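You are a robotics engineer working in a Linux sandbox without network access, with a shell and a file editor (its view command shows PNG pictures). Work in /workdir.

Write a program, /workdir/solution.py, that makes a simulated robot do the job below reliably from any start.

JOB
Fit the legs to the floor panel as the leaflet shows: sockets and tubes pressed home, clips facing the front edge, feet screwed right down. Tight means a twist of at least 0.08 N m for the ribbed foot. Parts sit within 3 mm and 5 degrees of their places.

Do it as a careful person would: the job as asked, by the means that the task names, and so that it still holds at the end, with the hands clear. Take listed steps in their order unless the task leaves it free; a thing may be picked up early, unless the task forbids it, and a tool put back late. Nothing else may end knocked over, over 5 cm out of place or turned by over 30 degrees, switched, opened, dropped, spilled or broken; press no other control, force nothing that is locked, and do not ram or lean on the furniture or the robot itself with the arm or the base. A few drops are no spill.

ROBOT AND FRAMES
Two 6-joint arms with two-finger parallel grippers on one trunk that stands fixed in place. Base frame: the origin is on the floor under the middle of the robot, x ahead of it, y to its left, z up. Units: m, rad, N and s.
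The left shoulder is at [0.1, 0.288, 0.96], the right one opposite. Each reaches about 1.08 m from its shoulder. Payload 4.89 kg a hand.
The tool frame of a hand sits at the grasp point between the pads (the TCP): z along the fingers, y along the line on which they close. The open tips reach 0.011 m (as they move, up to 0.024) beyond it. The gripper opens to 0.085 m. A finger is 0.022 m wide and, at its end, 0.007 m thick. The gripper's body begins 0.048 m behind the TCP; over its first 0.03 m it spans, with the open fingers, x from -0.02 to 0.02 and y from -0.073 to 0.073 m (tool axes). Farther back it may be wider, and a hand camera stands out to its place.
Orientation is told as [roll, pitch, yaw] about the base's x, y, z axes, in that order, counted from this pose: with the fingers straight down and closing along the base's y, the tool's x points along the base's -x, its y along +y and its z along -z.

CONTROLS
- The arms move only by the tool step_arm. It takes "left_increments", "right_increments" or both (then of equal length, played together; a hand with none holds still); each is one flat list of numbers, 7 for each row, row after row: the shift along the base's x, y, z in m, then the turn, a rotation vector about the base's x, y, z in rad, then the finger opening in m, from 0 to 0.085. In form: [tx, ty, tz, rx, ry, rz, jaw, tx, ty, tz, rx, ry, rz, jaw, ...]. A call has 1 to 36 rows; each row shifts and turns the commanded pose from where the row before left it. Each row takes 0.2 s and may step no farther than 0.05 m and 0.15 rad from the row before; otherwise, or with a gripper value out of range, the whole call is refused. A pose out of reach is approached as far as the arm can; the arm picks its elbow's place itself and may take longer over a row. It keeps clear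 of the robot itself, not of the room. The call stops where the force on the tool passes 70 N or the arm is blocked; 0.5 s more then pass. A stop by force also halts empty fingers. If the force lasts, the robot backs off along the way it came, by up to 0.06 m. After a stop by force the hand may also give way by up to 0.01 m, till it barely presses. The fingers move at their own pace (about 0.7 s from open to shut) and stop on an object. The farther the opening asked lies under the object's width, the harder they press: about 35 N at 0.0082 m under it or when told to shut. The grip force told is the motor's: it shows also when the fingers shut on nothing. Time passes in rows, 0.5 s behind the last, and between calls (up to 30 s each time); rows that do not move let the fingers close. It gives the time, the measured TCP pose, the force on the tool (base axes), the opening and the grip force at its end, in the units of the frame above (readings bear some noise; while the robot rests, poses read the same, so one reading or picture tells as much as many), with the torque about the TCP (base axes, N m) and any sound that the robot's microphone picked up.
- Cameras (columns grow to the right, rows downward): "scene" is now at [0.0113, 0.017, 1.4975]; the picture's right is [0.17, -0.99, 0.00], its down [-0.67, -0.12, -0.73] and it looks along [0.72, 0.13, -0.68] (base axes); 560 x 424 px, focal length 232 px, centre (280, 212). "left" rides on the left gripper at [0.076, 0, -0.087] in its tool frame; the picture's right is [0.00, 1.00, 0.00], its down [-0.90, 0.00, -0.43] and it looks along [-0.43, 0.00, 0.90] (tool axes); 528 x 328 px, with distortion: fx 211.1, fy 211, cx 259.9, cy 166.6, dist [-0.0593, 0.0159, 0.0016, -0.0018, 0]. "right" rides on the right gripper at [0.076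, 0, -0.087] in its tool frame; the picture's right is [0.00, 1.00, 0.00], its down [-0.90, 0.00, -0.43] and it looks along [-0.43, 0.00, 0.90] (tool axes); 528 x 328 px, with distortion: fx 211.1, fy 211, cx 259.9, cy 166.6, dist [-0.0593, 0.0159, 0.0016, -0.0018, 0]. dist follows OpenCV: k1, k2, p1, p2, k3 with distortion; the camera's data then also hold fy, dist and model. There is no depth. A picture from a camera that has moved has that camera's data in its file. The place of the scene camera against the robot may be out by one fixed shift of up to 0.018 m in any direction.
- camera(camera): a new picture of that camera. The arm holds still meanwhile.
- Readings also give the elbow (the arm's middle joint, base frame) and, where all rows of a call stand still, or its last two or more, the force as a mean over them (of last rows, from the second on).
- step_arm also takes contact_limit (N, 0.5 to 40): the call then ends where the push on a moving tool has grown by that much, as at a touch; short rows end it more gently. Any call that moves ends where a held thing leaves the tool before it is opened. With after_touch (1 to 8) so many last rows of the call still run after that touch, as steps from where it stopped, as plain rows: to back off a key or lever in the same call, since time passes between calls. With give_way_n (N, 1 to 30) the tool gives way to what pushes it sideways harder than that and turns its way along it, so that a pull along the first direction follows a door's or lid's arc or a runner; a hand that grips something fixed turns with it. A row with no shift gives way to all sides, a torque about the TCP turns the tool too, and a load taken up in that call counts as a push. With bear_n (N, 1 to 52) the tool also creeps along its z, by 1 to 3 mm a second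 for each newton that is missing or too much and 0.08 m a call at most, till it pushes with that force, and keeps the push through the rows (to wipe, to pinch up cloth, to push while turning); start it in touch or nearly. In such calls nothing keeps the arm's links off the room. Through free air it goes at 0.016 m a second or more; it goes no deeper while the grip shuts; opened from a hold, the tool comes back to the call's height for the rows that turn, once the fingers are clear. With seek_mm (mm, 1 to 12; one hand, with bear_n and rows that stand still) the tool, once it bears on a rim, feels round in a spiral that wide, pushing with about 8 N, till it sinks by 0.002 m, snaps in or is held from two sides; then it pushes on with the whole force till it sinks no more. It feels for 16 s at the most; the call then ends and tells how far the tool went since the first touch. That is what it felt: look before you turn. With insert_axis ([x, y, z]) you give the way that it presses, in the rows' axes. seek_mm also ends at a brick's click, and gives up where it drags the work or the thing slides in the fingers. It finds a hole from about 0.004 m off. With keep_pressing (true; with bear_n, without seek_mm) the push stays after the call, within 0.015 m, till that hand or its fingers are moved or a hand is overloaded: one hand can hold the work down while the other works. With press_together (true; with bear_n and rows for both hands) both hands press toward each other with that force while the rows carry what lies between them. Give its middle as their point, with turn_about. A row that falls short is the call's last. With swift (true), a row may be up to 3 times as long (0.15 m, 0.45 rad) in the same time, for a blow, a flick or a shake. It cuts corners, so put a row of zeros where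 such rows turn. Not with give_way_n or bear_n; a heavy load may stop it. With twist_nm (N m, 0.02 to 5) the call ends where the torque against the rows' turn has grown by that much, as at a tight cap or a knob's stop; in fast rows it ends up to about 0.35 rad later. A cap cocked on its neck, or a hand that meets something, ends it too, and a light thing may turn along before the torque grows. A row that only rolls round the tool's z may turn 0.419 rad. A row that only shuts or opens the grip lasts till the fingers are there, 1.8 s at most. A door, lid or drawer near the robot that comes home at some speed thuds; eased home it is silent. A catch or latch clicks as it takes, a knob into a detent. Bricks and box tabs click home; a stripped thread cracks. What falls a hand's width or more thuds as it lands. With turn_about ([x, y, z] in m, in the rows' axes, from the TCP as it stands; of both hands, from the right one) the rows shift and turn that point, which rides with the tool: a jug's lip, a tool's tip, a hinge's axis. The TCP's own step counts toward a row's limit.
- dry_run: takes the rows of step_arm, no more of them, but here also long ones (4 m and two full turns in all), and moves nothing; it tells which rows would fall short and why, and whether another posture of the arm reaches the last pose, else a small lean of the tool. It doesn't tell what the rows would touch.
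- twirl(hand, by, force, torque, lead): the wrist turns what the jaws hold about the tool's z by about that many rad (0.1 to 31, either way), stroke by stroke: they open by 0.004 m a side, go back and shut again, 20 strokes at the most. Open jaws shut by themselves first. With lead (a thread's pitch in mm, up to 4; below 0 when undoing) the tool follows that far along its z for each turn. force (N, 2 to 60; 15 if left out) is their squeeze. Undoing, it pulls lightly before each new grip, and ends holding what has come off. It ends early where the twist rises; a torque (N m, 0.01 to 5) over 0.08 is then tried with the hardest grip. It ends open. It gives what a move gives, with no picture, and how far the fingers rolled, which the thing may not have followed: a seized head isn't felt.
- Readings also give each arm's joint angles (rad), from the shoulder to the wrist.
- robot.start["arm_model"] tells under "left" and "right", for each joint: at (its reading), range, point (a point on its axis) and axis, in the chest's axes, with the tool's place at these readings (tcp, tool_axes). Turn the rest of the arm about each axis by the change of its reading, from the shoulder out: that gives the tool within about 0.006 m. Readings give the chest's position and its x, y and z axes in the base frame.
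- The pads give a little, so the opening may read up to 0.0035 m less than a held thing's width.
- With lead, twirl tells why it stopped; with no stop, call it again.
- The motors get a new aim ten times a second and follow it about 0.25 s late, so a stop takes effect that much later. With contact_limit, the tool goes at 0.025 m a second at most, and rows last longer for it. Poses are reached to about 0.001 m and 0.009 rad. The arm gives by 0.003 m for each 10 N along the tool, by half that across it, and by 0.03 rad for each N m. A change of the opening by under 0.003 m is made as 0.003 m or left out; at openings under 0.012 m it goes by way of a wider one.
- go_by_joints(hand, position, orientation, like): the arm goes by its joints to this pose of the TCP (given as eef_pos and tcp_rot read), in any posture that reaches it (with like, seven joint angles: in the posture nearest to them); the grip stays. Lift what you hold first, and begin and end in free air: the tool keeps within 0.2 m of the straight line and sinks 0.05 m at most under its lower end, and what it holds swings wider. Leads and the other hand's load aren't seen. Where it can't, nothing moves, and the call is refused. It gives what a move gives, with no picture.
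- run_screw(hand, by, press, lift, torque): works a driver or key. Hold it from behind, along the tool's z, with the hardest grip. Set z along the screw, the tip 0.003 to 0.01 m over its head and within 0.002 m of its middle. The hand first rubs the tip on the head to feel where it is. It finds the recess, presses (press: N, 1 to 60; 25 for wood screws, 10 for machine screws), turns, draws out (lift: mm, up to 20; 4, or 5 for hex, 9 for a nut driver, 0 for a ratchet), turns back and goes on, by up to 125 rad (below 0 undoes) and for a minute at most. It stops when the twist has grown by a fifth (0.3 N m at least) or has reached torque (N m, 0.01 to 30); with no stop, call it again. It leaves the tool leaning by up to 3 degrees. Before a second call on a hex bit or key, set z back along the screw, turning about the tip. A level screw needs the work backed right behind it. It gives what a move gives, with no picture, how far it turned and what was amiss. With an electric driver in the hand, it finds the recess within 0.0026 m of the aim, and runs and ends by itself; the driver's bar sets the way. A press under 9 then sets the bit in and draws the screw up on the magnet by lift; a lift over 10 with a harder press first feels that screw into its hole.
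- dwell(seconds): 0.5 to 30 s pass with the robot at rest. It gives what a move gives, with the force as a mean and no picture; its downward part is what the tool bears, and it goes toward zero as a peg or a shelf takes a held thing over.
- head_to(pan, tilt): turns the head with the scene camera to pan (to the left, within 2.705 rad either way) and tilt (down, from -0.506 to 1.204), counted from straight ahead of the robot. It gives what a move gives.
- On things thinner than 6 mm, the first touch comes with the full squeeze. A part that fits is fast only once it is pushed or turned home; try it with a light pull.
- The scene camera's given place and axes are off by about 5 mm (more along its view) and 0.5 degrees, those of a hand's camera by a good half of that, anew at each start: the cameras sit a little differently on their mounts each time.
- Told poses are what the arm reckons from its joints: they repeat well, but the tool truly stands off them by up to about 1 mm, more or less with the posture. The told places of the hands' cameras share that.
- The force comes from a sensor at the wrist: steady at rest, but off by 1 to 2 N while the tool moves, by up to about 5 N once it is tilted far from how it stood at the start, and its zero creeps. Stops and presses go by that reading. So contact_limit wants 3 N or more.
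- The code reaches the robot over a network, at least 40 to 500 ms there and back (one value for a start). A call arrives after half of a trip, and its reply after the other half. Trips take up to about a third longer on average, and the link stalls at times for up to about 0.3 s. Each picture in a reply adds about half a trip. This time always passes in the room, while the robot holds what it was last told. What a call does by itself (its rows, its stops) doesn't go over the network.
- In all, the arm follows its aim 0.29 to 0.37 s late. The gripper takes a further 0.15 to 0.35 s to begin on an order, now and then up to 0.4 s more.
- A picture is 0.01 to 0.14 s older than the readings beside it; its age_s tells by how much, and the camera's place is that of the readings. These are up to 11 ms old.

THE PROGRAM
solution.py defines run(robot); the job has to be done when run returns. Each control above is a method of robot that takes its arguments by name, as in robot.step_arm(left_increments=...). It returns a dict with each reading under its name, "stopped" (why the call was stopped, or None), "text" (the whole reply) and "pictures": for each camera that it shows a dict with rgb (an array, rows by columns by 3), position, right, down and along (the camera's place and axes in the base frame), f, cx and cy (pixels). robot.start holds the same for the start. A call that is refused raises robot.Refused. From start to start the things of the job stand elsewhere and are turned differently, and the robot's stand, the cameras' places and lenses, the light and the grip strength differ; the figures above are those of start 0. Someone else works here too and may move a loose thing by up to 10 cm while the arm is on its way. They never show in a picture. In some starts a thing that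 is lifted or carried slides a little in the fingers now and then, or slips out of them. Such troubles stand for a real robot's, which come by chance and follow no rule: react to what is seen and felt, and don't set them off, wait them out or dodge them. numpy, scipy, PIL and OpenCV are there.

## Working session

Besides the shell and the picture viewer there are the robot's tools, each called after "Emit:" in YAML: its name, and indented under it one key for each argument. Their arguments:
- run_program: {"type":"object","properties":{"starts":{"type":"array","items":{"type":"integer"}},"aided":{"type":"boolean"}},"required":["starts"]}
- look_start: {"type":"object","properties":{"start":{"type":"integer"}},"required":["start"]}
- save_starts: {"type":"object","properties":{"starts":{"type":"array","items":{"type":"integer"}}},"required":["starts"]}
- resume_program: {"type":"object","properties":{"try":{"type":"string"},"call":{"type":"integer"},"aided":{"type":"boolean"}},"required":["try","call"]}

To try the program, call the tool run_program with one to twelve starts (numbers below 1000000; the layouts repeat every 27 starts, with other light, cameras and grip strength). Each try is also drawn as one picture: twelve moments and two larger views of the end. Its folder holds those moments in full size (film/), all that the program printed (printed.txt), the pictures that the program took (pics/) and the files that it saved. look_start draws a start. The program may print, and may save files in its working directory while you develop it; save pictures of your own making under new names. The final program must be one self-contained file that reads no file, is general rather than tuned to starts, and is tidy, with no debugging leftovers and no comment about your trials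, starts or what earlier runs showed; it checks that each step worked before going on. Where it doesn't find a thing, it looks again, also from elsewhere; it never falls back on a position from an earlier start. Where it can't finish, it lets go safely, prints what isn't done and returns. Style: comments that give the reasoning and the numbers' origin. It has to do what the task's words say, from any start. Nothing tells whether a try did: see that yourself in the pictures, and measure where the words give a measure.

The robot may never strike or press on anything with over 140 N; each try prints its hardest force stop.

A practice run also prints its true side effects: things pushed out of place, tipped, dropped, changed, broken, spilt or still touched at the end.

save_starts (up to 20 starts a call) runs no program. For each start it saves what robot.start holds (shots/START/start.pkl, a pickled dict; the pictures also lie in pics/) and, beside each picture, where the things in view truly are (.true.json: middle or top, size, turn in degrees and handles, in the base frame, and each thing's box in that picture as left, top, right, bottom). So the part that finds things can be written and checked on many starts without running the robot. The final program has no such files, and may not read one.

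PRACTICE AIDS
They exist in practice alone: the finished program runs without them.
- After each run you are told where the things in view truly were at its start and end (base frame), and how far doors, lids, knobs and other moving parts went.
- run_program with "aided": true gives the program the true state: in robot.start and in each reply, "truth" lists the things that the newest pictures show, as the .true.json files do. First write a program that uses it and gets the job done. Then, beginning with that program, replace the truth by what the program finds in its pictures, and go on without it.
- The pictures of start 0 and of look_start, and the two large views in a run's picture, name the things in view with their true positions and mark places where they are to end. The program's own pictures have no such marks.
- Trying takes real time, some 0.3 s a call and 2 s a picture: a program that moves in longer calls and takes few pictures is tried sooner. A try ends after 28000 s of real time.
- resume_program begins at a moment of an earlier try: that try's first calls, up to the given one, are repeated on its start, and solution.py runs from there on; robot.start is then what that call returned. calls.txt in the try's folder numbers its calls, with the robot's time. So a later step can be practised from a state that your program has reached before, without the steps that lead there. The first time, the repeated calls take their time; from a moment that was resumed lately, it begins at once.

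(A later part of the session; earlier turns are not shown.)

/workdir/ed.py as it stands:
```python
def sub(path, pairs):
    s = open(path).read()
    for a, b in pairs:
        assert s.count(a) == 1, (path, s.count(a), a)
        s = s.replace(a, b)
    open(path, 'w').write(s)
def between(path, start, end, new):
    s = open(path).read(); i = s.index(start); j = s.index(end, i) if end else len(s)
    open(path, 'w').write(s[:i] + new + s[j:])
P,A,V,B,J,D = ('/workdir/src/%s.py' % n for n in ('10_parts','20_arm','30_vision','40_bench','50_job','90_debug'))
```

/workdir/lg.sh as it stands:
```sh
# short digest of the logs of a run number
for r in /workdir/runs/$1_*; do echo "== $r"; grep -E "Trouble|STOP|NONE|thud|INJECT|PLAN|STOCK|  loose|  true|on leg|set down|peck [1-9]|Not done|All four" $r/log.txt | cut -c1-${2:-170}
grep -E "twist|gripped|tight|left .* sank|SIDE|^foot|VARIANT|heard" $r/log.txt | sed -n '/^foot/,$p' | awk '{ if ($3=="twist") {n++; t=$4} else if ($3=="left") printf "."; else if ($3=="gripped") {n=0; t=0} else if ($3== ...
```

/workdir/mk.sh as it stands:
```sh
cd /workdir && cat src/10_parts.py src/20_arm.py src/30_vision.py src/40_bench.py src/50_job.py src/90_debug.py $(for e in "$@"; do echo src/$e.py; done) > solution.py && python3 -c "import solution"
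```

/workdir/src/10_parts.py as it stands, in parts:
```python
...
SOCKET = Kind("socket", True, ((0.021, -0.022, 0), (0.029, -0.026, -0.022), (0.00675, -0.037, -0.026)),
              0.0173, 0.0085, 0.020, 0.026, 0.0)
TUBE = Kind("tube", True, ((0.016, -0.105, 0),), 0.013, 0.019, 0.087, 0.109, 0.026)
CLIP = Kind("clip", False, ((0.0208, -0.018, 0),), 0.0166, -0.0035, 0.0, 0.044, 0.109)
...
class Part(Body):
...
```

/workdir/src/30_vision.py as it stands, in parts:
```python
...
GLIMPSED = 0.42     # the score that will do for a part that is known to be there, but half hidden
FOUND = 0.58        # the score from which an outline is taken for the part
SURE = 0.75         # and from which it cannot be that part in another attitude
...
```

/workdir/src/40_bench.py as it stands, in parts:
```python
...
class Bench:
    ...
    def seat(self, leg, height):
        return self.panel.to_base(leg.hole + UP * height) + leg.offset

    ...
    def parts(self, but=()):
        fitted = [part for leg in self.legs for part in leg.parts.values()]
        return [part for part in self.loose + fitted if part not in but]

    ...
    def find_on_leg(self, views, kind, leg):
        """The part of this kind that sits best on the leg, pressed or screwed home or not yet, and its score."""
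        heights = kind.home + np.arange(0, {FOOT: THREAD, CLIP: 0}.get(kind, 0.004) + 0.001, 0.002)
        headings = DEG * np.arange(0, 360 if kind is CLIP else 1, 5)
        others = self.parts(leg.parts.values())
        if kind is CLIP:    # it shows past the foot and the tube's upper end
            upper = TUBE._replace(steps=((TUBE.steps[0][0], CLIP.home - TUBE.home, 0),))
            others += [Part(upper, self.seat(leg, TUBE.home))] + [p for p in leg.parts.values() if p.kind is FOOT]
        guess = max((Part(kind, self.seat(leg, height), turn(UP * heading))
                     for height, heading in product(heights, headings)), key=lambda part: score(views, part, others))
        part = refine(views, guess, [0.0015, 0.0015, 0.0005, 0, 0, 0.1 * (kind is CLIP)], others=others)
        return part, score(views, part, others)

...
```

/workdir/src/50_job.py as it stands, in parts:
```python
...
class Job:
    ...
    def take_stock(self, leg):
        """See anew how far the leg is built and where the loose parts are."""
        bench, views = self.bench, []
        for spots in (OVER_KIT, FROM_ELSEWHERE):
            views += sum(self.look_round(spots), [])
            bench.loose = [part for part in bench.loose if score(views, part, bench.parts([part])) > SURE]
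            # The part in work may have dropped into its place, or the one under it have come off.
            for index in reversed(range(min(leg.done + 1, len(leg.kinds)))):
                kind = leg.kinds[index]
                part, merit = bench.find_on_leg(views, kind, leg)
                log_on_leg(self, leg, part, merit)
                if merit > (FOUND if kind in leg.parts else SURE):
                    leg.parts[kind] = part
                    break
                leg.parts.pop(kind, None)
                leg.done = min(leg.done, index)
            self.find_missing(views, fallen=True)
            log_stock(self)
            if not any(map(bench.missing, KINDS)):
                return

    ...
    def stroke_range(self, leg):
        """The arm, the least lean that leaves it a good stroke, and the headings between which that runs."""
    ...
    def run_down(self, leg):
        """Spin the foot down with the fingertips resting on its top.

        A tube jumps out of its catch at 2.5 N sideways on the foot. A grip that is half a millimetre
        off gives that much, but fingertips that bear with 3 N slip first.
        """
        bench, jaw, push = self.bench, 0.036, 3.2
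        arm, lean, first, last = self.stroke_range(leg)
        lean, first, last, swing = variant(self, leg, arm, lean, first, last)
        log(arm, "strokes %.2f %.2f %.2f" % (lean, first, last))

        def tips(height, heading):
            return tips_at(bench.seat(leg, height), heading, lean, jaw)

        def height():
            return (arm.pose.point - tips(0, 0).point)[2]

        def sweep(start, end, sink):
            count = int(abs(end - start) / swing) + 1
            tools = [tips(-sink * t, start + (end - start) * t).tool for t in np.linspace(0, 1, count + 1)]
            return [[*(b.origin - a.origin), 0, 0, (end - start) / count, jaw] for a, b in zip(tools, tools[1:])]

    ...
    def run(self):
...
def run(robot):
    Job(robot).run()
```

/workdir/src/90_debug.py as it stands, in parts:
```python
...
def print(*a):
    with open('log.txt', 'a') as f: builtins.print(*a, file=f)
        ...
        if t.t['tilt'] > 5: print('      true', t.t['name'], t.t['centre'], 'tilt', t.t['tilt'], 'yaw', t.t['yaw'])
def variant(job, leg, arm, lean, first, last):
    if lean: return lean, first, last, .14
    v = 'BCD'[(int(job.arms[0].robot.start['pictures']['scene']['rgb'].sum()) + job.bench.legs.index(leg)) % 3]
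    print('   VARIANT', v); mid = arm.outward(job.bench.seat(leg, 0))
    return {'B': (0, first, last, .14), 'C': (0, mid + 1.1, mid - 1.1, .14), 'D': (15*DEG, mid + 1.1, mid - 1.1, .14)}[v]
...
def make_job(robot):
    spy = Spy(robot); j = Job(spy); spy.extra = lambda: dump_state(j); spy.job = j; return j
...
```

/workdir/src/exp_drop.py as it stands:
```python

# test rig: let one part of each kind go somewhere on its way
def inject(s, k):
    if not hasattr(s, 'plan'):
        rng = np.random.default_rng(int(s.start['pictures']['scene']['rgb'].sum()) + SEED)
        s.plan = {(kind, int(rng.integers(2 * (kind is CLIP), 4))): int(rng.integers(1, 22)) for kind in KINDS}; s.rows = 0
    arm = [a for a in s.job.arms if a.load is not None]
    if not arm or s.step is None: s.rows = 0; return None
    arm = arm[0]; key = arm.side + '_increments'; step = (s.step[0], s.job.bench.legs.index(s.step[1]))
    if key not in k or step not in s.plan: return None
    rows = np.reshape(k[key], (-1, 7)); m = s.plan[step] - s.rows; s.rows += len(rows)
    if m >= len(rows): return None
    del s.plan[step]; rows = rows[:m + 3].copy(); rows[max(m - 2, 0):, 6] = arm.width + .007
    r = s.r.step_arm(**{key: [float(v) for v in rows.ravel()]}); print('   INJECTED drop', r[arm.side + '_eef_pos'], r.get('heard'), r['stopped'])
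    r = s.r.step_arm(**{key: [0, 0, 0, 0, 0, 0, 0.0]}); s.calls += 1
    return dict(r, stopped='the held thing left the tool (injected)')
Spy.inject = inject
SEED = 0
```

```bash
cd /workdir && sh lg.sh 040 200
```

```text
== /workdir/runs/040_start22
   STOCK p015 missing [] [0.93 0.92 0.9  0.84 0.92 0.9  0.89 0.89 0.97 0.95 0.95 0.94 0.97 0.96] cpu 20
      loose clip [0.92  0.548 0.76 ] err [-0.1 -0.5 -0.6] tilt 0.0/0 dyaw 0.8
      loose clip [ 0.919 -0.209  0.761] err [-0.6 -0.6 -0.5] tilt 0.0/0 dyaw -0.1
      [call 233 489.7 STOP stopped in row 3 (right hand): the held thing left the tool; the commanded pose is now the measured one]
Trouble: the clip slipped out of the fingers
      p038 on leg front right clip 0.17 h43.9 yaw 1.1 err [-179.9  240.9   43.3] tilt 0.0/0 dyaw -0.9
      p038 on leg front right tube 0.63 h110.9 yaw -179.9 err [-1.   0.4  1.2] tilt 0.0/0
   STOCK p038 missing [] [0.96] cpu 110
      loose clip [0.92  0.548 0.76 ] err [-0.1 -0.5 -0.6] tilt 0.0/0 dyaw 0.8
      loose clip [ 0.927 -0.207  0.761] err [-0.6 -0.6 -0.4] tilt 0.0/0 dyaw -0.5
      p041 on leg front right clip 0.63 h44.0 yaw -0.3 err [-0.5 -0.7 -0.6] tilt 0.0/0 dyaw -0.4
      p044 on leg front left clip 0.64 h44.1 yaw -1.6 err [ 0.1 -0.7 -0.6] tilt 0.0/0 dyaw -0.7
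      p061 on leg front right clip 0.59 h44.1 yaw 0.0 err [-0.6 -1.4 -0.6] tilt 0.0/0 dyaw -0.1
      p062 on leg front left clip 0.63 h44.1 yaw -0.2 err [-0.6 -1.4 -0.6] tilt 0.0/0 dyaw 0.7
All four legs are fitted.
 | .P.S............PS(2:0.03 F).PS(6:0.00 F)P.[side]SP(3:0.03 F)[side]SP(5:0.00 F)[side]S(1:0.30 T).B:......(7:0.37 T) | C:P.............[side]S(8:0.32 T).D:.............(15:0.39 T)
== /workdir/runs/040_start23
   STOCK p015 missing [] [0.94 0.92 0.9  0.86 0.92 0.88 0.87 0.87 0.94 0.93 0.92 0.91 0.95 0.87] cpu 18
      loose clip [0.944 0.561 0.761] err [-0.2  0.3 -0. ] tilt 0.0/0 dyaw 0.0
      loose clip [ 0.944 -0.202  0.761] err [-1.   0.1 -0.2] tilt 0.0/0 dyaw -0.7
    257.8 r peck 1 touched True depth 11.8 [1.6 1.3 0.2] | [0.8872 0.0348 0.8713] h0.33 l14.2 F[1.8 0.7 0.4] o0.0311
      p035 on leg front right clip 0.62 h44.0 yaw -3.9 err [ 0.  -0.3 -0.2] tilt 0.0/0 dyaw 0.0
      p036 on leg front right clip 0.56 h44.1 yaw 2.0 err [ 0.4 -0.4 -0.1] tilt 0.0/0 dyaw -0.0
      p039 on leg front left clip 0.64 h44.0 yaw -2.5 err [-0.1 -0.3 -0.1] tilt 0.0/0 dyaw 0.4
      p040 on leg front left clip 0.66 h44.0 yaw 2.4 err [ 0.  -0.  -0.1] tilt 0.0/0 dyaw 0.4
      p054 on leg front right clip 0.59 h44.1 yaw 3.2 err [ 0.3  0.  -0. ] tilt 0.0/0 dyaw 0.2
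      p055 on leg front right clip 0.59 h44.0 yaw 3.1 err [ 0.5  0.  -0.1] tilt 0.0/0 dyaw -0.9
      p056 on leg front right clip 0.59 h44.0 yaw 1.9 err [ 0.5 -0.1 -0.2] tilt 0.0/0 dyaw -1.2
      p057 on leg front left clip 0.64 h44.0 yaw 2.5 err [-0.3  0.1 -0.1] tilt 0.0/0 dyaw 0.4
All four legs are fitted.
 | PS.....P........[side]SP(13:0.39 T)[side]S.B:P.S.P.S.P..[side]SP(0:0 F)[side]S(1:0.38 T) | C:P.............[side]S(14:0.83 T).D:P.S.P............[side]S(17:0.81 T)
== /workdir/runs/040_start4
   STOCK p015 missing [] [0.93 0.91 0.9  0.87 0.9  0.89 0.88 0.88 0.93 0.92 0.89 0.89 0.91 0.9 ] cpu 19
      loose clip [0.898 0.559 0.76 ] err [ 0.3  0.9 -1.5] tilt 0.0/0 dyaw -0.8
      loose clip [ 0.92  -0.207  0.76 ] err [ 0.   0.9 -0.8] tilt 0.0/0 dyaw -0.3
      p034 on leg front right clip 0.65 h44.1 yaw 0.9 err [ 0.8  1.2 -1. ] tilt 0.0/0 dyaw -0.1
      p037 on leg front left clip 0.64 h44.1 yaw 3.3 err [ 0.3  0.4 -1. ] tilt 0.0/0 dyaw 1.2
      p038 on leg front left clip 0.64 h44.0 yaw 0.3 err [ 0.4  1.2 -1.1] tilt 0.0/0 dyaw 0.2
      p052 on leg front right clip 0.61 h44.1 yaw 2.3 err [ 0.8  0.6 -1. ] tilt 0.0/0 dyaw -0.7
      p053 on leg front left clip 0.63 h44.2 yaw -0.8 err [ 0.2  0.6 -0.9] tilt 0.0/0 dyaw 0.2
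All four legs are fitted.
 | ......PS.......PS(8:0.01 F).(9:0.41 T).B:......(1:0.42 T) | C:P.S.P............[side]S(13:0.63 T).D:.............(6:0.60 T)
```

```bash
cd /workdir && for s in 4 23; do echo == $s; grep -E "^foot|VARIANT| top | left [-0-9]|heard" runs/040_start$s/log.txt | sed -n '/^foot/,$p' | cut -c1-100 | sed -e 's/|.*//' -e "s/\['snap'.*//" | awk '/^foot/{n=0} {n++; if (n<12) print}'; done
```

```text
== 4
foot rear right
    591.9 l top 0.9 
    596.6 l left 14.7 sank 1.3 [ 0.3 -0.2  2.2] 
    606.4 l left 13.5 sank 1.2 [-0.3 -1.3  3.9] 
    616.3 l left 12.0 sank 1.5 [ 0.5 -0.1  3. ] 
    626.2 l left 10.7 sank 1.3 [ 0.3 -1.   5.5] 
    636.0 l left 9.5 sank 1.2 [0.1 0.8 3.4] 
    645.9 l left 8.2 sank 1.3 [-0.6  0.2  4.4] 
      [call 297 654.0 heard 'pop']
      [call 298 655.7 heard 'snap']
    655.7 l left 6.7 sank 1.5 [-0.4 -0.1  4. ] 
foot rear left
   VARIANT B
    824.5 l top 0.8 
    835.1 l left 12.2 sank 3.8 [ 1.1 -1.8  3.7] 
    855.9 l left 8.9 sank 3.3 [ 1.  -1.1  3.3] 
    876.7 l left 5.1 sank 3.8 [ 0.5 -2.1  3.1] 
    898.2 l left 1.7 sank 3.4 [ 0.2 -3.3  5.2] 
    919.0 l left 0.2 sank 1.5 [0.6 0.4 0.3] 
    939.8 l left -0.0 sank 0.2 [0.1 0.5 6.2] 
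foot front right
   VARIANT C
   1014.9 l top 0.7 
      [call 430 1019.6 heard 'pop']
   1019.6 l left 14.8 sank 1.2 [-1.2 -1.   5.1] 
      [call 431 1027.7 heard 'snap']
   1029.5 l left 13.6 sank 1.2 [-1.  -0.4  1.7] 
      [call 433 1037.7 heard 'pop']
   1039.4 l left 11.8 sank 1.8 [-0.5  0.   4.4] 
   1049.3 l left 10.5 sank 1.3 [-0.4 -1.1  4.2] 
   1059.1 l left 9.4 sank 1.1 [-0.4 -1.9  5.7] 
foot front left
   VARIANT D
   1236.7 l top 0.8 
   1241.5 l left 14.5 sank 1.5 [ 0.  -1.3  3.9] 
   1251.3 l left 13.3 sank 1.2 [ 1.3 -0.3  2. ] 
   1261.2 l left 11.9 sank 1.4 [-0.2 -2.9  4.6] 
   1271.0 l left 10.3 sank 1.6 [-1.  -2.   4.1] 
   1280.9 l left 9.0 sank 1.3 [ 0.1 -1.6  5.3] 
   1290.8 l left 7.8 sank 1.2 [ 0.4 -2.2  3.7] 
   1300.6 l left 6.4 sank 1.4 [-0.3 -1.6  3.5] 
   1310.6 l left 5.2 sank 1.2 [-0.5 -0.7  2.6] 
== 23
foot rear right
      [call 305 546.5 heard 'pop']
      [call 306 547.6 heard 'snap']
    548.7 l top 0.8 
    553.2 l left 14.8 sank 1.2 [-0.1 -0.8  3.4] 
    562.6 l left 13.6 sank 1.2 [-0.4  0.2  2.4] 
    572.0 l left 12.1 sank 1.5 [-1.2  0.3  5.1] 
    581.5 l left 11.0 sank 1.1 [-0.3 -0.2  2.9] 
    590.8 l left 9.5 sank 1.5 [-0.3  0.2  5.4] 
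      [call 317 598.9 heard 'pop']
    600.3 l left 8.3 sank 1.2 [-0.3 -0.2  2.9] 
foot rear left
   VARIANT B
    793.9 l top 0.8 
      [call 407 801.8 heard 'pop']
    804.1 l left 12.3 sank 3.7 [-0.2  0.3  5.4] 
      [call 409 812.0 heard 'snap']
    824.2 l left 9.1 sank 3.2 [-0.2  0.2  3. ] 
      [call 413 840.0 heard 'pop']
    844.3 l left 6.0 sank 3.1 [1.1 0.  4.9] 
      [call 415 852.2 heard 'snap']
    864.4 l left 2.6 sank 3.4 [-0.5  0.8  3.9] 
foot front right
   VARIANT C
   1033.5 l top 0.9 
      [call 500 1038.0 heard 'pop']
   1038.0 l left 14.6 sank 1.4 [-1.8 -0.2  3.7] 
   1047.4 l left 13.1 sank 1.5 [-0.8  0.6  3.8] 
   1056.8 l left 12.0 sank 1.1 [-1.7 -0.4  3.5] 
   1066.3 l left 10.4 sank 1.6 [-1.6  0.1  4.4] 
   1076.0 l left 9.0 sank 1.4 [-1.5  0.5  4.5] 
   1085.5 l left 7.8 sank 1.2 [-1.   0.6  2.3] 
   1094.9 l left 6.5 sank 1.3 [-1.7  0.4  3.1] 
foot front left
   VARIANT D
   1238.3 l top 0.5 
      [call 586 1242.8 heard 'pop']
   1242.8 l left 14.5 sank 1.5 [-0.3  0.1  3.4] 
      [call 588 1252.2 heard 'snap']
   1252.2 l left 13.3 sank 1.2 [-1.1 -0.1  3.7] 
      [call 589 1260.1 heard 'pop']
   1261.6 l left 12.1 sank 1.2 [-0.7  0.3  3.9] 
   1271.1 l left 10.8 sank 1.3 [-2.2  0.2  5.5] 
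   1280.5 l left 9.7 sank 1.1 [-1.4 -0.6  4.7] 
```

```bash
cd /workdir && ./py - <<'EOF'
from ed import *
sub(B,[("""        others = self.parts(leg.parts.values())
        if kind is CLIP:""","""        others = self.parts(leg.parts.values())
        if kind is TUBE:    # black on black, its lower end does not show against the socket
            others.append(Part(SOCKET, self.seat(leg, SOCKET.home)))
        if kind is CLIP:""")])
sub(J,[("if merit > (FOUND if kind in leg.parts else SURE):","if merit > (GLIMPSED if kind in leg.parts else FOUND):"),
("""        bench, jaw, push = self.bench, 0.036, 3.2
        arm, lean, first, last = self.stroke_range(leg)
        lean, first, last, swing = variant(self, leg, arm, lean, first, last)
""","""        bench, jaw, push = self.bench, 0.036, 3.2
        arm, lean, first, last = self.stroke_range(leg)
        push = variant(self, leg, push)
"""),("count = int(abs(end - start) / swing) + 1\n            tools","count = int(abs(end - start) / 0.14) + 1\n            tools")])
between(D,"def variant(","DROPS =",'''def variant(job, leg, push):
    v = 'BE'[np.random.default_rng(int(job.arms[0].robot.start['pictures']['scene']['rgb'].sum()) + job.bench.legs.index(leg)).integers(2)]
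    print('   VARIANT', v)
    return {'B': 3.2, 'E': 2.0}[v]
''')
sub('/workdir/src/exp_drop.py',[("int(rng.integers(1, 22))","int(rng.integers(1, 30))")])
EOF
sh mk.sh exp_drop && echo ok
```

```text
ok
```

Emit:
run_program:
  starts: [0,6,8,9]
  aided: true

```text
start 0: the program crashed; ended at 113 s after 39 calls; force stops 0; side effects: legs socket2 is still touched; picture: runs/041_start0/film.png
truly, at the start (base frame, m): plinth clip middle [0.913, 0.548, 0.766], turned -90.0 degrees; plinth clip middle [0.907, -0.221, 0.766], turned -70.0 degrees; leg socket middle [0.727, 0.432, 0.771], turned -90.0 degrees; leg tube middle [0.915, 0.41, 0.804], turned -90.0 degrees; ribbed foot middle [0.82, 0.432, 0.778], turned -90.0 degrees; leg socket middle [0.727, 0.527, 0.771], turned -90.0 degrees; leg tube middle [0.915, 0.475, 0.804], turned -90.0 degrees; ribbed foot middle [0.82, 0.527, 0.778], turned -90.0 degrees; leg socket middle [0.727, -0.092, 0.771], turned -90.0 degrees; leg tube middle [0.915, -0.07, 0.804], turned -90.0 degrees; ribbed foot middle [0.82, -0.092, 0.778], turned -90.0 degrees; leg socket middle [0.727, -0.187, 0.771], turned -90.0 degrees; leg tube middle [0.915, -0.135, 0.804], turned -90.0 degrees; ribbed foot middle [0.82, -0.187, 0.778], turned -90.0 degrees; unit floor panel middle [0.82, 0.17, 0.761], turned -90.0 degrees; leg kit board middle [0.815, 0.17, 0.758], turned -90.0 degrees
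truly, at the end (base frame, m): plinth clip middle [0.907, -0.221, 0.766], turned -70.0 degrees; leg socket middle [0.727, -0.093, 0.772], turned -90.0 degrees; leg tube middle [0.915, -0.07, 0.804], turned -90.0 degrees; ribbed foot middle [0.82, -0.092, 0.778], turned -90.0 degrees; leg socket middle [0.727, -0.187, 0.771], turned -90.0 degrees; leg tube middle [0.915, -0.135, 0.804], turned -90.0 degrees; ribbed foot middle [0.82, -0.187, 0.778], turned -90.0 degrees; leg kit board middle [0.815, 0.17, 0.758], turned -90.0 degrees; unit floor panel middle [0.82, 0.17, 0.761], turned -90.0 degrees; leg leaflet middle [1.093, 0.107, 0.873], turned -94.0 degrees
Traceback (most recent call last):
  File "solution.py", line 1729, in run
    make_job(robot).run()
    ~~~~~~~~~~~~~~~~~~~^^
  File "solution.py", line 1631, in run
    undone = self.build()
  File "solution.py", line 1624, in build
    legs = [leg for leg in legs if self.attempt(self.fit, leg, kind)]
                                   ~~~~~~~~~~~~^^^^^^^^^^^^^^^^^^^^^
  File "solution.py", line 1612, in attempt
    step(leg, *more)
    ~~~~^^^^^^^^^^^^
  File "solution.py", line 1567, in fit
    self.place(kind, leg)
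    ~~~~~~~~~~^^^^^^^^^^^
  File "solution.py", line 1356, in place
    arm, put = self.fetch(self.choose(kind, leg), leg)
               ~~~~~~~~~~^^^^^^^^^^^^^^^^^^^^^^^^^^^^^
  File "solution.py", line 1296, in fetch
    arm.go(arm.pose.shifted(UP * 0.035), step=0.012)
    ~~~~~~^^^^^^^^^^^^^^^^^^^^^^^^^^^^^^^^^^^^^^^^^^
  File "solution.py", line 415, in go
    stop = self.run_rows(self.rows_through(poses, jaw, step))
  File "solution.py", line 386, in run_rows
    self.reading = self.robot.step_arm(**{self.side + "_increments": flat}, **options)
                   ~~~~~~~~~~~~~~~~~~~^^^^^^^^^^^^^^^^^^^^^^^^^^^^^^^^^^^^^^^^^^^^^^^^
  File "solution.py", line 1707, in step_arm
    r = s.inject(k) or s.r.step_arm(**k); s.calls += 1; s.last = r
        ~~~~~~~~^^^
  File "solution.py", line 1740, in inject
    if key not in k or step not in s.plan: return None
                       ^^^^^^^^^^^^^^^^^^
TypeError: argument of type 'function' is not iterable

start 6: the program crashed; ended at 111 s after 39 calls; force stops 0; side effects: legs socket2 is still touched; picture: runs/041_start6/film.png
truly, at the start (base frame, m): plinth clip middle [0.902, 0.553, 0.766], turned -103.0 degrees; plinth clip middle [0.913, -0.208, 0.766], turned -90.0 degrees; leg socket middle [0.727, 0.432, 0.771], turned -90.0 degrees; leg tube middle [0.915, 0.41, 0.804], turned -90.0 degrees; ribbed foot middle [0.82, 0.432, 0.778], turned -90.0 degrees; leg socket middle [0.727, 0.527, 0.771], turned -90.0 degrees; leg tube middle [0.915, 0.475, 0.804], turned -90.0 degrees; ribbed foot middle [0.82, 0.527, 0.778], turned -90.0 degrees; leg socket middle [0.727, -0.092, 0.771], turned -90.0 degrees; leg tube middle [0.915, -0.07, 0.804], turned -90.0 degrees; ribbed foot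 middle [0.82, -0.092, 0.778], turned -90.0 degrees; leg socket middle [0.727, -0.187, 0.771], turned -90.0 degrees; leg tube middle [0.915, -0.135, 0.804], turned -90.0 degrees; ribbed foot middle [0.82, -0.187, 0.778], turned -90.0 degrees
truly, at the end (base frame, m): plinth clip middle [0.913, -0.208, 0.766], turned -90.0 degrees; leg socket middle [0.728, -0.091, 0.772], turned -90.0 degrees; leg tube middle [0.915, -0.07, 0.804], turned -90.0 degrees; ribbed foot middle [0.82, -0.092, 0.778], turned -90.0 degrees; leg socket middle [0.727, -0.187, 0.771], turned -90.0 degrees; leg tube middle [0.915, -0.135, 0.804], turned -90.0 degrees; ribbed foot middle [0.82, -0.187, 0.778], turned -90.0 degrees; leg kit board middle [0.815, 0.17, 0.758], turned -90.0 degrees; unit floor panel middle [0.82, 0.17, 0.761], turned -90.0 degrees
Traceback (most recent call last):
  File "solution.py", line 1729, in run
    make_job(robot).run()
    ~~~~~~~~~~~~~~~~~~~^^
  File "solution.py", line 1631, in run
    undone = self.build()
  File "solution.py", line 1624, in build
    legs = [leg for leg in legs if self.attempt(self.fit, leg, kind)]
                                   ~~~~~~~~~~~~^^^^^^^^^^^^^^^^^^^^^
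  File "solution.py", line 1612, in attempt
    step(leg, *more)
    ~~~~^^^^^^^^^^^^
  File "solution.py", line 1567, in fit
    self.place(kind, leg)
    ~~~~~~~~~~^^^^^^^^^^^
  File "solution.py", line 1356, in place
    arm, put = self.fetch(self.choose(kind, leg), leg)
               ~~~~~~~~~~^^^^^^^^^^^^^^^^^^^^^^^^^^^^^
  File "solution.py", line 1296, in fetch
    arm.go(arm.pose.shifted(UP * 0.035), step=0.012)
    ~~~~~~^^^^^^^^^^^^^^^^^^^^^^^^^^^^^^^^^^^^^^^^^^
  File "solution.py", line 415, in go
    stop = self.run_rows(self.rows_through(poses, jaw, step))
  File "solution.py", line 386, in run_rows
    self.reading = self.robot.step_arm(**{self.side + "_increments": flat}, **options)
                   ~~~~~~~~~~~~~~~~~~~^^^^^^^^^^^^^^^^^^^^^^^^^^^^^^^^^^^^^^^^^^^^^^^^
  File "solution.py", line 1707, in step_arm
    r = s.inject(k) or s.r.step_arm(**k); s.calls += 1; s.last = r
        ~~~~~~~~^^^
  File "solution.py", line 1740, in inject
    if key not in k or step not in s.plan: return None
                       ^^^^^^^^^^^^^^^^^^
TypeError: argument of type 'function' is not iterable

start 8: the program crashed; ended at 113 s after 40 calls; force stops 0; side effects: legs socket2 is still touched; picture: runs/041_start8/film.png
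truly, at the start (base frame, m): plinth clip middle [0.913, 0.548, 0.766], turned -90.0 degrees; plinth clip middle [0.919, -0.193, 0.766], turned -87.0 degrees; leg socket middle [0.727, 0.432, 0.771], turned -90.0 degrees; leg tube middle [0.915, 0.41, 0.804], turned -90.0 degrees; ribbed foot middle [0.82, 0.432, 0.778], turned -90.0 degrees; leg socket middle [0.727, 0.527, 0.771], turned -90.0 degrees; leg tube middle [0.915, 0.475, 0.804], turned -90.0 degrees; ribbed foot middle [0.82, 0.527, 0.778], turned -90.0 degrees; leg socket middle [0.727, -0.092, 0.771], turned -90.0 degrees; leg tube middle [0.915, -0.07, 0.804], turned -90.0 degrees; ribbed foot middle [0.82, -0.092, 0.778], turned -90.0 degrees; leg socket middle [0.727, -0.187, 0.771], turned -90.0 degrees; leg tube middle [0.915, -0.135, 0.804], turned -90.0 degrees; ribbed foot middle [0.82, -0.187, 0.778], turned -90.0 degrees; unit floor panel middle [0.82, 0.17, 0.761], turned -90.0 degrees; leg kit board middle [0.815, 0.17, 0.758], turned -90.0 degrees
truly, at the end (base frame, m): plinth clip middle [0.919, -0.193, 0.766], turned -87.0 degrees; leg socket middle [0.727, -0.092, 0.772], turned -90.0 degrees; ribbed foot middle [0.82, -0.092, 0.778], turned -90.0 degrees; leg socket middle [0.727, -0.187, 0.771], turned -90.0 degrees; leg tube middle [0.915, -0.135, 0.804], turned -90.0 degrees; ribbed foot middle [0.82, -0.187, 0.778], turned -90.0 degrees; leg kit board middle [0.815, 0.17, 0.758], turned -90.0 degrees; unit floor panel middle [0.82, 0.17, 0.761], turned -90.0 degrees; leg leaflet middle [1.081, 0.139, 0.873], turned -92.0 degrees
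Traceback (most recent call last):
  File "solution.py", line 1729, in run
    make_job(robot).run()
    ~~~~~~~~~~~~~~~~~~~^^
  File "solution.py", line 1631, in run
    undone = self.build()
  File "solution.py", line 1624, in build
    legs = [leg for leg in legs if self.attempt(self.fit, leg, kind)]
                                   ~~~~~~~~~~~~^^^^^^^^^^^^^^^^^^^^^
  File "solution.py", line 1612, in attempt
    step(leg, *more)
    ~~~~^^^^^^^^^^^^
  File "solution.py", line 1567, in fit
    self.place(kind, leg)
    ~~~~~~~~~~^^^^^^^^^^^
  File "solution.py", line 1356, in place
    arm, put = self.fetch(self.choose(kind, leg), leg)
               ~~~~~~~~~~^^^^^^^^^^^^^^^^^^^^^^^^^^^^^
  File "solution.py", line 1296, in fetch
    arm.go(arm.pose.shifted(UP * 0.035), step=0.012)
    ~~~~~~^^^^^^^^^^^^^^^^^^^^^^^^^^^^^^^^^^^^^^^^^^
  File "solution.py", line 415, in go
    stop = self.run_rows(self.rows_through(poses, jaw, step))
  File "solution.py", line 386, in run_rows
    self.reading = self.robot.step_arm(**{self.side + "_increments": flat}, **options)
                   ~~~~~~~~~~~~~~~~~~~^^^^^^^^^^^^^^^^^^^^^^^^^^^^^^^^^^^^^^^^^^^^^^^^
  File "solution.py", line 1707, in step_arm
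    r = s.inject(k) or s.r.step_arm(**k); s.calls += 1; s.last = r
        ~~~~~~~~^^^
  File "solution.py", line 1740, in inject
    if key not in k or step not in s.plan: return None
                       ^^^^^^^^^^^^^^^^^^
TypeError: argument of type 'function' is not iterable

start 9: the program crashed; ended at 114 s after 40 calls; force stops 0; side effects: legs socket2 is still touched; picture: runs/041_start9/film.png
truly, at the start (base frame, m): plinth clip middle [0.913, 0.598, 0.766], turned -90.0 degrees; plinth clip middle [0.913, -0.158, 0.766], turned -90.0 degrees; leg socket middle [0.727, 0.482, 0.771], turned -90.0 degrees; leg tube middle [0.915, 0.46, 0.804], turned -90.0 degrees; ribbed foot middle [0.82, 0.482, 0.778], turned -90.0 degrees; leg socket middle [0.727, 0.577, 0.771], turned -90.0 degrees; leg tube middle [0.915, 0.525, 0.804], turned -90.0 degrees; ribbed foot middle [0.82, 0.577, 0.778], turned -90.0 degrees; leg socket middle [0.727, -0.042, 0.771], turned -90.0 degrees; leg tube middle [0.915, -0.02, 0.804], turned -90.0 degrees; ribbed foot middle [0.82, -0.042, 0.778], turned -90.0 degrees; leg socket middle [0.727, -0.137, 0.771], turned -90.0 degrees; leg tube middle [0.915, -0.085, 0.804], turned -90.0 degrees; ribbed foot middle [0.82, -0.137, 0.778], turned -90.0 degrees
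truly, at the end (base frame, m): plinth clip middle [0.913, -0.158, 0.766], turned -90.0 degrees; leg socket middle [0.727, 0.577, 0.771], turned -90.0 degrees; leg socket middle [0.727, -0.042, 0.772], turned -90.0 degrees; leg tube middle [0.915, -0.02, 0.804], turned -90.0 degrees; ribbed foot middle [0.82, -0.042, 0.778], turned -90.0 degrees; leg socket middle [0.727, -0.137, 0.771], turned -90.0 degrees; leg tube middle [0.915, -0.085, 0.804], turned -90.0 degrees; ribbed foot middle [0.82, -0.137, 0.778], turned -90.0 degrees; leg kit board middle [0.815, 0.22, 0.758], turned -90.0 degrees; unit floor panel middle [0.82, 0.22, 0.761], turned -90.0 degrees
Traceback (most recent call last):
  File "solution.py", line 1729, in run
    make_job(robot).run()
    ~~~~~~~~~~~~~~~~~~~^^
  File "solution.py", line 1631, in run
    undone = self.build()
  File "solution.py", line 1624, in build
    legs = [leg for leg in legs if self.attempt(self.fit, leg, kind)]
                                   ~~~~~~~~~~~~^^^^^^^^^^^^^^^^^^^^^
  File "solution.py", line 1612, in attempt
    step(leg, *more)
    ~~~~^^^^^^^^^^^^
  File "solution.py", line 1567, in fit
    self.place(kind, leg)
    ~~~~~~~~~~^^^^^^^^^^^
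  File "solution.py", line 1356, in place
    arm, put = self.fetch(self.choose(kind, leg), leg)
               ~~~~~~~~~~^^^^^^^^^^^^^^^^^^^^^^^^^^^^^
  File "solution.py", line 1296, in fetch
    arm.go(arm.pose.shifted(UP * 0.035), step=0.012)
    ~~~~~~^^^^^^^^^^^^^^^^^^^^^^^^^^^^^^^^^^^^^^^^^^
  File "solution.py", line 415, in go
    stop = self.run_rows(self.rows_through(poses, jaw, step))
  File "solution.py", line 386, in run_rows
    self.reading = self.robot.step_arm(**{self.side + "_increments": flat}, **options)
                   ~~~~~~~~~~~~~~~~~~~^^^^^^^^^^^^^^^^^^^^^^^^^^^^^^^^^^^^^^^^^^^^^^^^
  File "solution.py", line 1707, in step_arm
    r = s.inject(k) or s.r.step_arm(**k); s.calls += 1; s.last = r
        ~~~~~~~~^^^
  File "solution.py", line 1740, in inject
    if key not in k or step not in s.plan: return None
                       ^^^^^^^^^^^^^^^^^^
TypeError: argument of type 'function' is not iterable
```

```bash
cd /workdir && sh lg.sh 041 200
```

```text
== /workdir/runs/041_start0
   STOCK p015 missing [] [0.96 0.92 0.91 0.84 0.9  0.9  0.89 0.89 0.97 0.96 0.95 0.94 0.98 0.97] cpu 27
      loose clip [ 0.914 -0.22   0.761] err [ 0.5 -1.5 -0.4] tilt 0.0/0 dyaw -0.5
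      loose clip [0.921 0.547 0.76 ] err [ 0.6 -0.8 -0.8] tilt 0.0/0 dyaw 0.6

== /workdir/runs/041_start6
   STOCK p015 missing [] [0.9  0.9  0.87 0.87 0.91 0.87 0.86 0.83 0.97 0.96 0.91 0.91 0.93 0.93] cpu 29
      loose clip [0.909 0.55  0.761] err [ 0.6 -1.2 -0.4] tilt 0.0/0 dyaw 0.2
      loose clip [ 0.921 -0.209  0.761] err [ 0.9 -0.7 -0.3] tilt 0.0/0 dyaw 0.1

== /workdir/runs/041_start8
   STOCK p015 missing [] [0.94 0.92 0.91 0.87 0.92 0.91 0.89 0.89 0.97 0.96 0.95 0.95 0.98 0.98] cpu 30
      loose clip [0.921 0.549 0.761] err [ 0.5  0.5 -0.1] tilt 0.0/0 dyaw 0.8
      loose clip [ 0.926 -0.193  0.761] err [ 0.4 -0.2 -0.1] tilt 0.0/0 dyaw -0.1

== /workdir/runs/041_start9
   STOCK p015 missing [] [0.96 0.91 0.89 0.81 0.92 0.88 0.87 0.86 0.97 0.96 0.96 0.95 0.96 0.95] cpu 29
      loose clip [0.919 0.599 0.761] err [-1.3  0.9  0. ] tilt 0.0/0 dyaw 0.9
      loose clip [ 0.92  -0.157  0.76 ] err [-0.3  1.1 -0.6] tilt 0.0/0 dyaw -0.2
```

```bash
cd /workdir && ./py - <<'EOF'
from ed import *
sub('/workdir/src/exp_drop.py',[("if not hasattr(s, 'plan'):","if 'plan' not in s.__dict__:")])
sub(D,[("    make_job(robot).run()\n","    try: make_job(robot).run()\n    except Exception:\n        import traceback; print('CRASH', traceback.format_exc()[-900:].replace('\\n', ' // '))\n")])
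EOF
sed -i 's/Trouble|STOP/CRASH|Trouble|STOP/' lg.sh; sh mk.sh exp_drop && echo ok
```

```text
ok
```

Emit:
run_program:
  starts: [0,6,9]
  aided: true

```text
start 0: the program ran to its end; ended at 1578 s after 645 calls; force stops 0; side effects: none; picture: runs/042_start0/film.png
truly, at the start (base frame, m): plinth clip middle [0.913, 0.548, 0.766], turned -90.0 degrees; plinth clip middle [0.907, -0.221, 0.766], turned -70.0 degrees; leg socket middle [0.727, 0.432, 0.771], turned -90.0 degrees; leg tube middle [0.915, 0.41, 0.804], turned -90.0 degrees; ribbed foot middle [0.82, 0.432, 0.778], turned -90.0 degrees; leg socket middle [0.727, 0.527, 0.771], turned -90.0 degrees; leg tube middle [0.915, 0.475, 0.804], turned -90.0 degrees; ribbed foot middle [0.82, 0.527, 0.778], turned -90.0 degrees; leg socket middle [0.727, -0.092, 0.771], turned -90.0 degrees; leg tube middle [0.915, -0.07, 0.804], turned -90.0 degrees; ribbed foot middle [0.82, -0.092, 0.778], turned -90.0 degrees; leg socket middle [0.727, -0.187, 0.771], turned -90.0 degrees; leg tube middle [0.915, -0.135, 0.804], turned -90.0 degrees; ribbed foot middle [0.82, -0.187, 0.778], turned -90.0 degrees; unit floor panel middle [0.82, 0.17, 0.761], turned -90.0 degrees; leg kit board middle [0.815, 0.17, 0.758], turned -90.0 degrees
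truly, at the end (base frame, m): plinth clip middle [0.744, 0.305, 0.81], turned -91.0 degrees; plinth clip middle [0.744, 0.035, 0.81], turned -88.0 degrees; leg socket middle [0.89, 0.305, 0.778], turned -101.0 degrees; leg tube middle [0.89, 0.305, 0.827], turned -127.0 degrees; ribbed foot middle [0.89, 0.305, 0.881], turned -99.0 degrees; leg socket middle [0.75, 0.305, 0.778], turned -108.0 degrees; leg tube middle [0.75, 0.305, 0.827], turned 167.0 degrees; ribbed foot middle [0.75, 0.305, 0.881], turned 163.0 degrees; leg socket middle [0.89, 0.035, 0.778], turned -77.0 degrees; leg tube middle [0.89, 0.035, 0.827], turned -122.0 degrees; ribbed foot middle [0.89, 0.035, 0.881], turned -93.0 degrees; leg socket middle [0.75, 0.035, 0.778], turned -76.0 degrees; leg tube middle [0.75, 0.035, 0.827], turned 94.0 degrees; ribbed foot middle [0.75, 0.035, 0.881], turned 93.0 degrees
truly, parts that move: laser bracket slides from 0 (shut) to 160 (open) mm: -0 at the start, -0 to -0 on the way, -0 at the end

start 6: the program ran to its end; ended at 1772 s after 729 calls; force stops 0; side effects: none; picture: runs/042_start6/film.png
truly, at the start (base frame, m): plinth clip middle [0.902, 0.553, 0.766], turned -103.0 degrees; plinth clip middle [0.913, -0.208, 0.766], turned -90.0 degrees; leg socket middle [0.727, 0.432, 0.771], turned -90.0 degrees; leg tube middle [0.915, 0.41, 0.804], turned -90.0 degrees; ribbed foot middle [0.82, 0.432, 0.778], turned -90.0 degrees; leg socket middle [0.727, 0.527, 0.771], turned -90.0 degrees; leg tube middle [0.915, 0.475, 0.804], turned -90.0 degrees; ribbed foot middle [0.82, 0.527, 0.778], turned -90.0 degrees; leg socket middle [0.727, -0.092, 0.771], turned -90.0 degrees; leg tube middle [0.915, -0.07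, 0.804], turned -90.0 degrees; ribbed foot middle [0.82, -0.092, 0.778], turned -90.0 degrees; leg socket middle [0.727, -0.187, 0.771], turned -90.0 degrees; leg tube middle [0.915, -0.135, 0.804], turned -90.0 degrees; ribbed foot middle [0.82, -0.187, 0.778], turned -90.0 degrees
truly, at the end (base frame, m): plinth clip middle [0.745, 0.306, 0.81], turned -89.0 degrees; plinth clip middle [0.744, 0.035, 0.81], turned -89.0 degrees; leg socket middle [0.891, 0.305, 0.778], turned -100.0 degrees; leg tube middle [0.891, 0.306, 0.827], turned -134.0 degrees; ribbed foot middle [0.891, 0.306, 0.881], turned -105.0 degrees; leg socket middle [0.751, 0.305, 0.778], turned -104.0 degrees; leg tube middle [0.751, 0.305, 0.827], turned 152.0 degrees; ribbed foot middle [0.751, 0.305, 0.881], turned 147.0 degrees; leg socket middle [0.891, 0.035, 0.778], turned -78.0 degrees; leg tube middle [0.891, 0.036, 0.827], turned -114.0 degrees; ribbed foot middle [0.891, 0.036, 0.881], turned -83.0 degrees; leg socket middle [0.751, 0.035, 0.778], turned -77.0 degrees; leg tube middle [0.751, 0.035, 0.827], turned -148.0 degrees; ribbed foot middle [0.751, 0.035, 0.881], turned -15.0 degrees

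start 9: the program ran to its end; ended at 1915 s after 741 calls; force stops 0; side effects: none; picture: runs/042_start9/film.png
truly, at the start (base frame, m): plinth clip middle [0.913, 0.598, 0.766], turned -90.0 degrees; plinth clip middle [0.913, -0.158, 0.766], turned -90.0 degrees; leg socket middle [0.727, 0.482, 0.771], turned -90.0 degrees; leg tube middle [0.915, 0.46, 0.804], turned -90.0 degrees; ribbed foot middle [0.82, 0.482, 0.778], turned -90.0 degrees; leg socket middle [0.727, 0.577, 0.771], turned -90.0 degrees; leg tube middle [0.915, 0.525, 0.804], turned -90.0 degrees; ribbed foot middle [0.82, 0.577, 0.778], turned -90.0 degrees; leg socket middle [0.727, -0.042, 0.771], turned -90.0 degrees; leg tube middle [0.915, -0.02, 0.804], turned -90.0 degrees; ribbed foot middle [0.82, -0.042, 0.778], turned -90.0 degrees; leg socket middle [0.727, -0.137, 0.771], turned -90.0 degrees; leg tube middle [0.915, -0.085, 0.804], turned -90.0 degrees; ribbed foot middle [0.82, -0.137, 0.778], turned -90.0 degrees
truly, at the end (base frame, m): plinth clip middle [0.913, 0.598, 0.766], turned -90.0 degrees; plinth clip middle [0.742, 0.085, 0.871], turned 94.0 degrees; leg socket middle [0.889, 0.355, 0.778], turned -103.0 degrees; leg tube middle [0.889, 0.355, 0.827], turned -119.0 degrees; ribbed foot middle [0.889, 0.355, 0.881], turned -101.0 degrees; leg socket middle [0.749, 0.355, 0.778], turned -108.0 degrees; leg tube middle [0.749, 0.355, 0.827], turned -93.0 degrees; ribbed foot middle [0.82, 0.577, 0.778], turned -90.0 degrees; leg socket middle [0.889, 0.085, 0.778], turned -78.0 degrees; leg tube middle [0.889, 0.085, 0.827], turned -171.0 degrees; ribbed foot middle [0.889, 0.085, 0.881], turned -179.0 degrees; leg socket middle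 [0.749, 0.085, 0.778], turned -77.0 degrees; leg tube middle [0.749, 0.085, 0.827], turned -76.0 degrees; ribbed foot middle [0.82, -0.137, 0.778], turned -90.0 degrees
```

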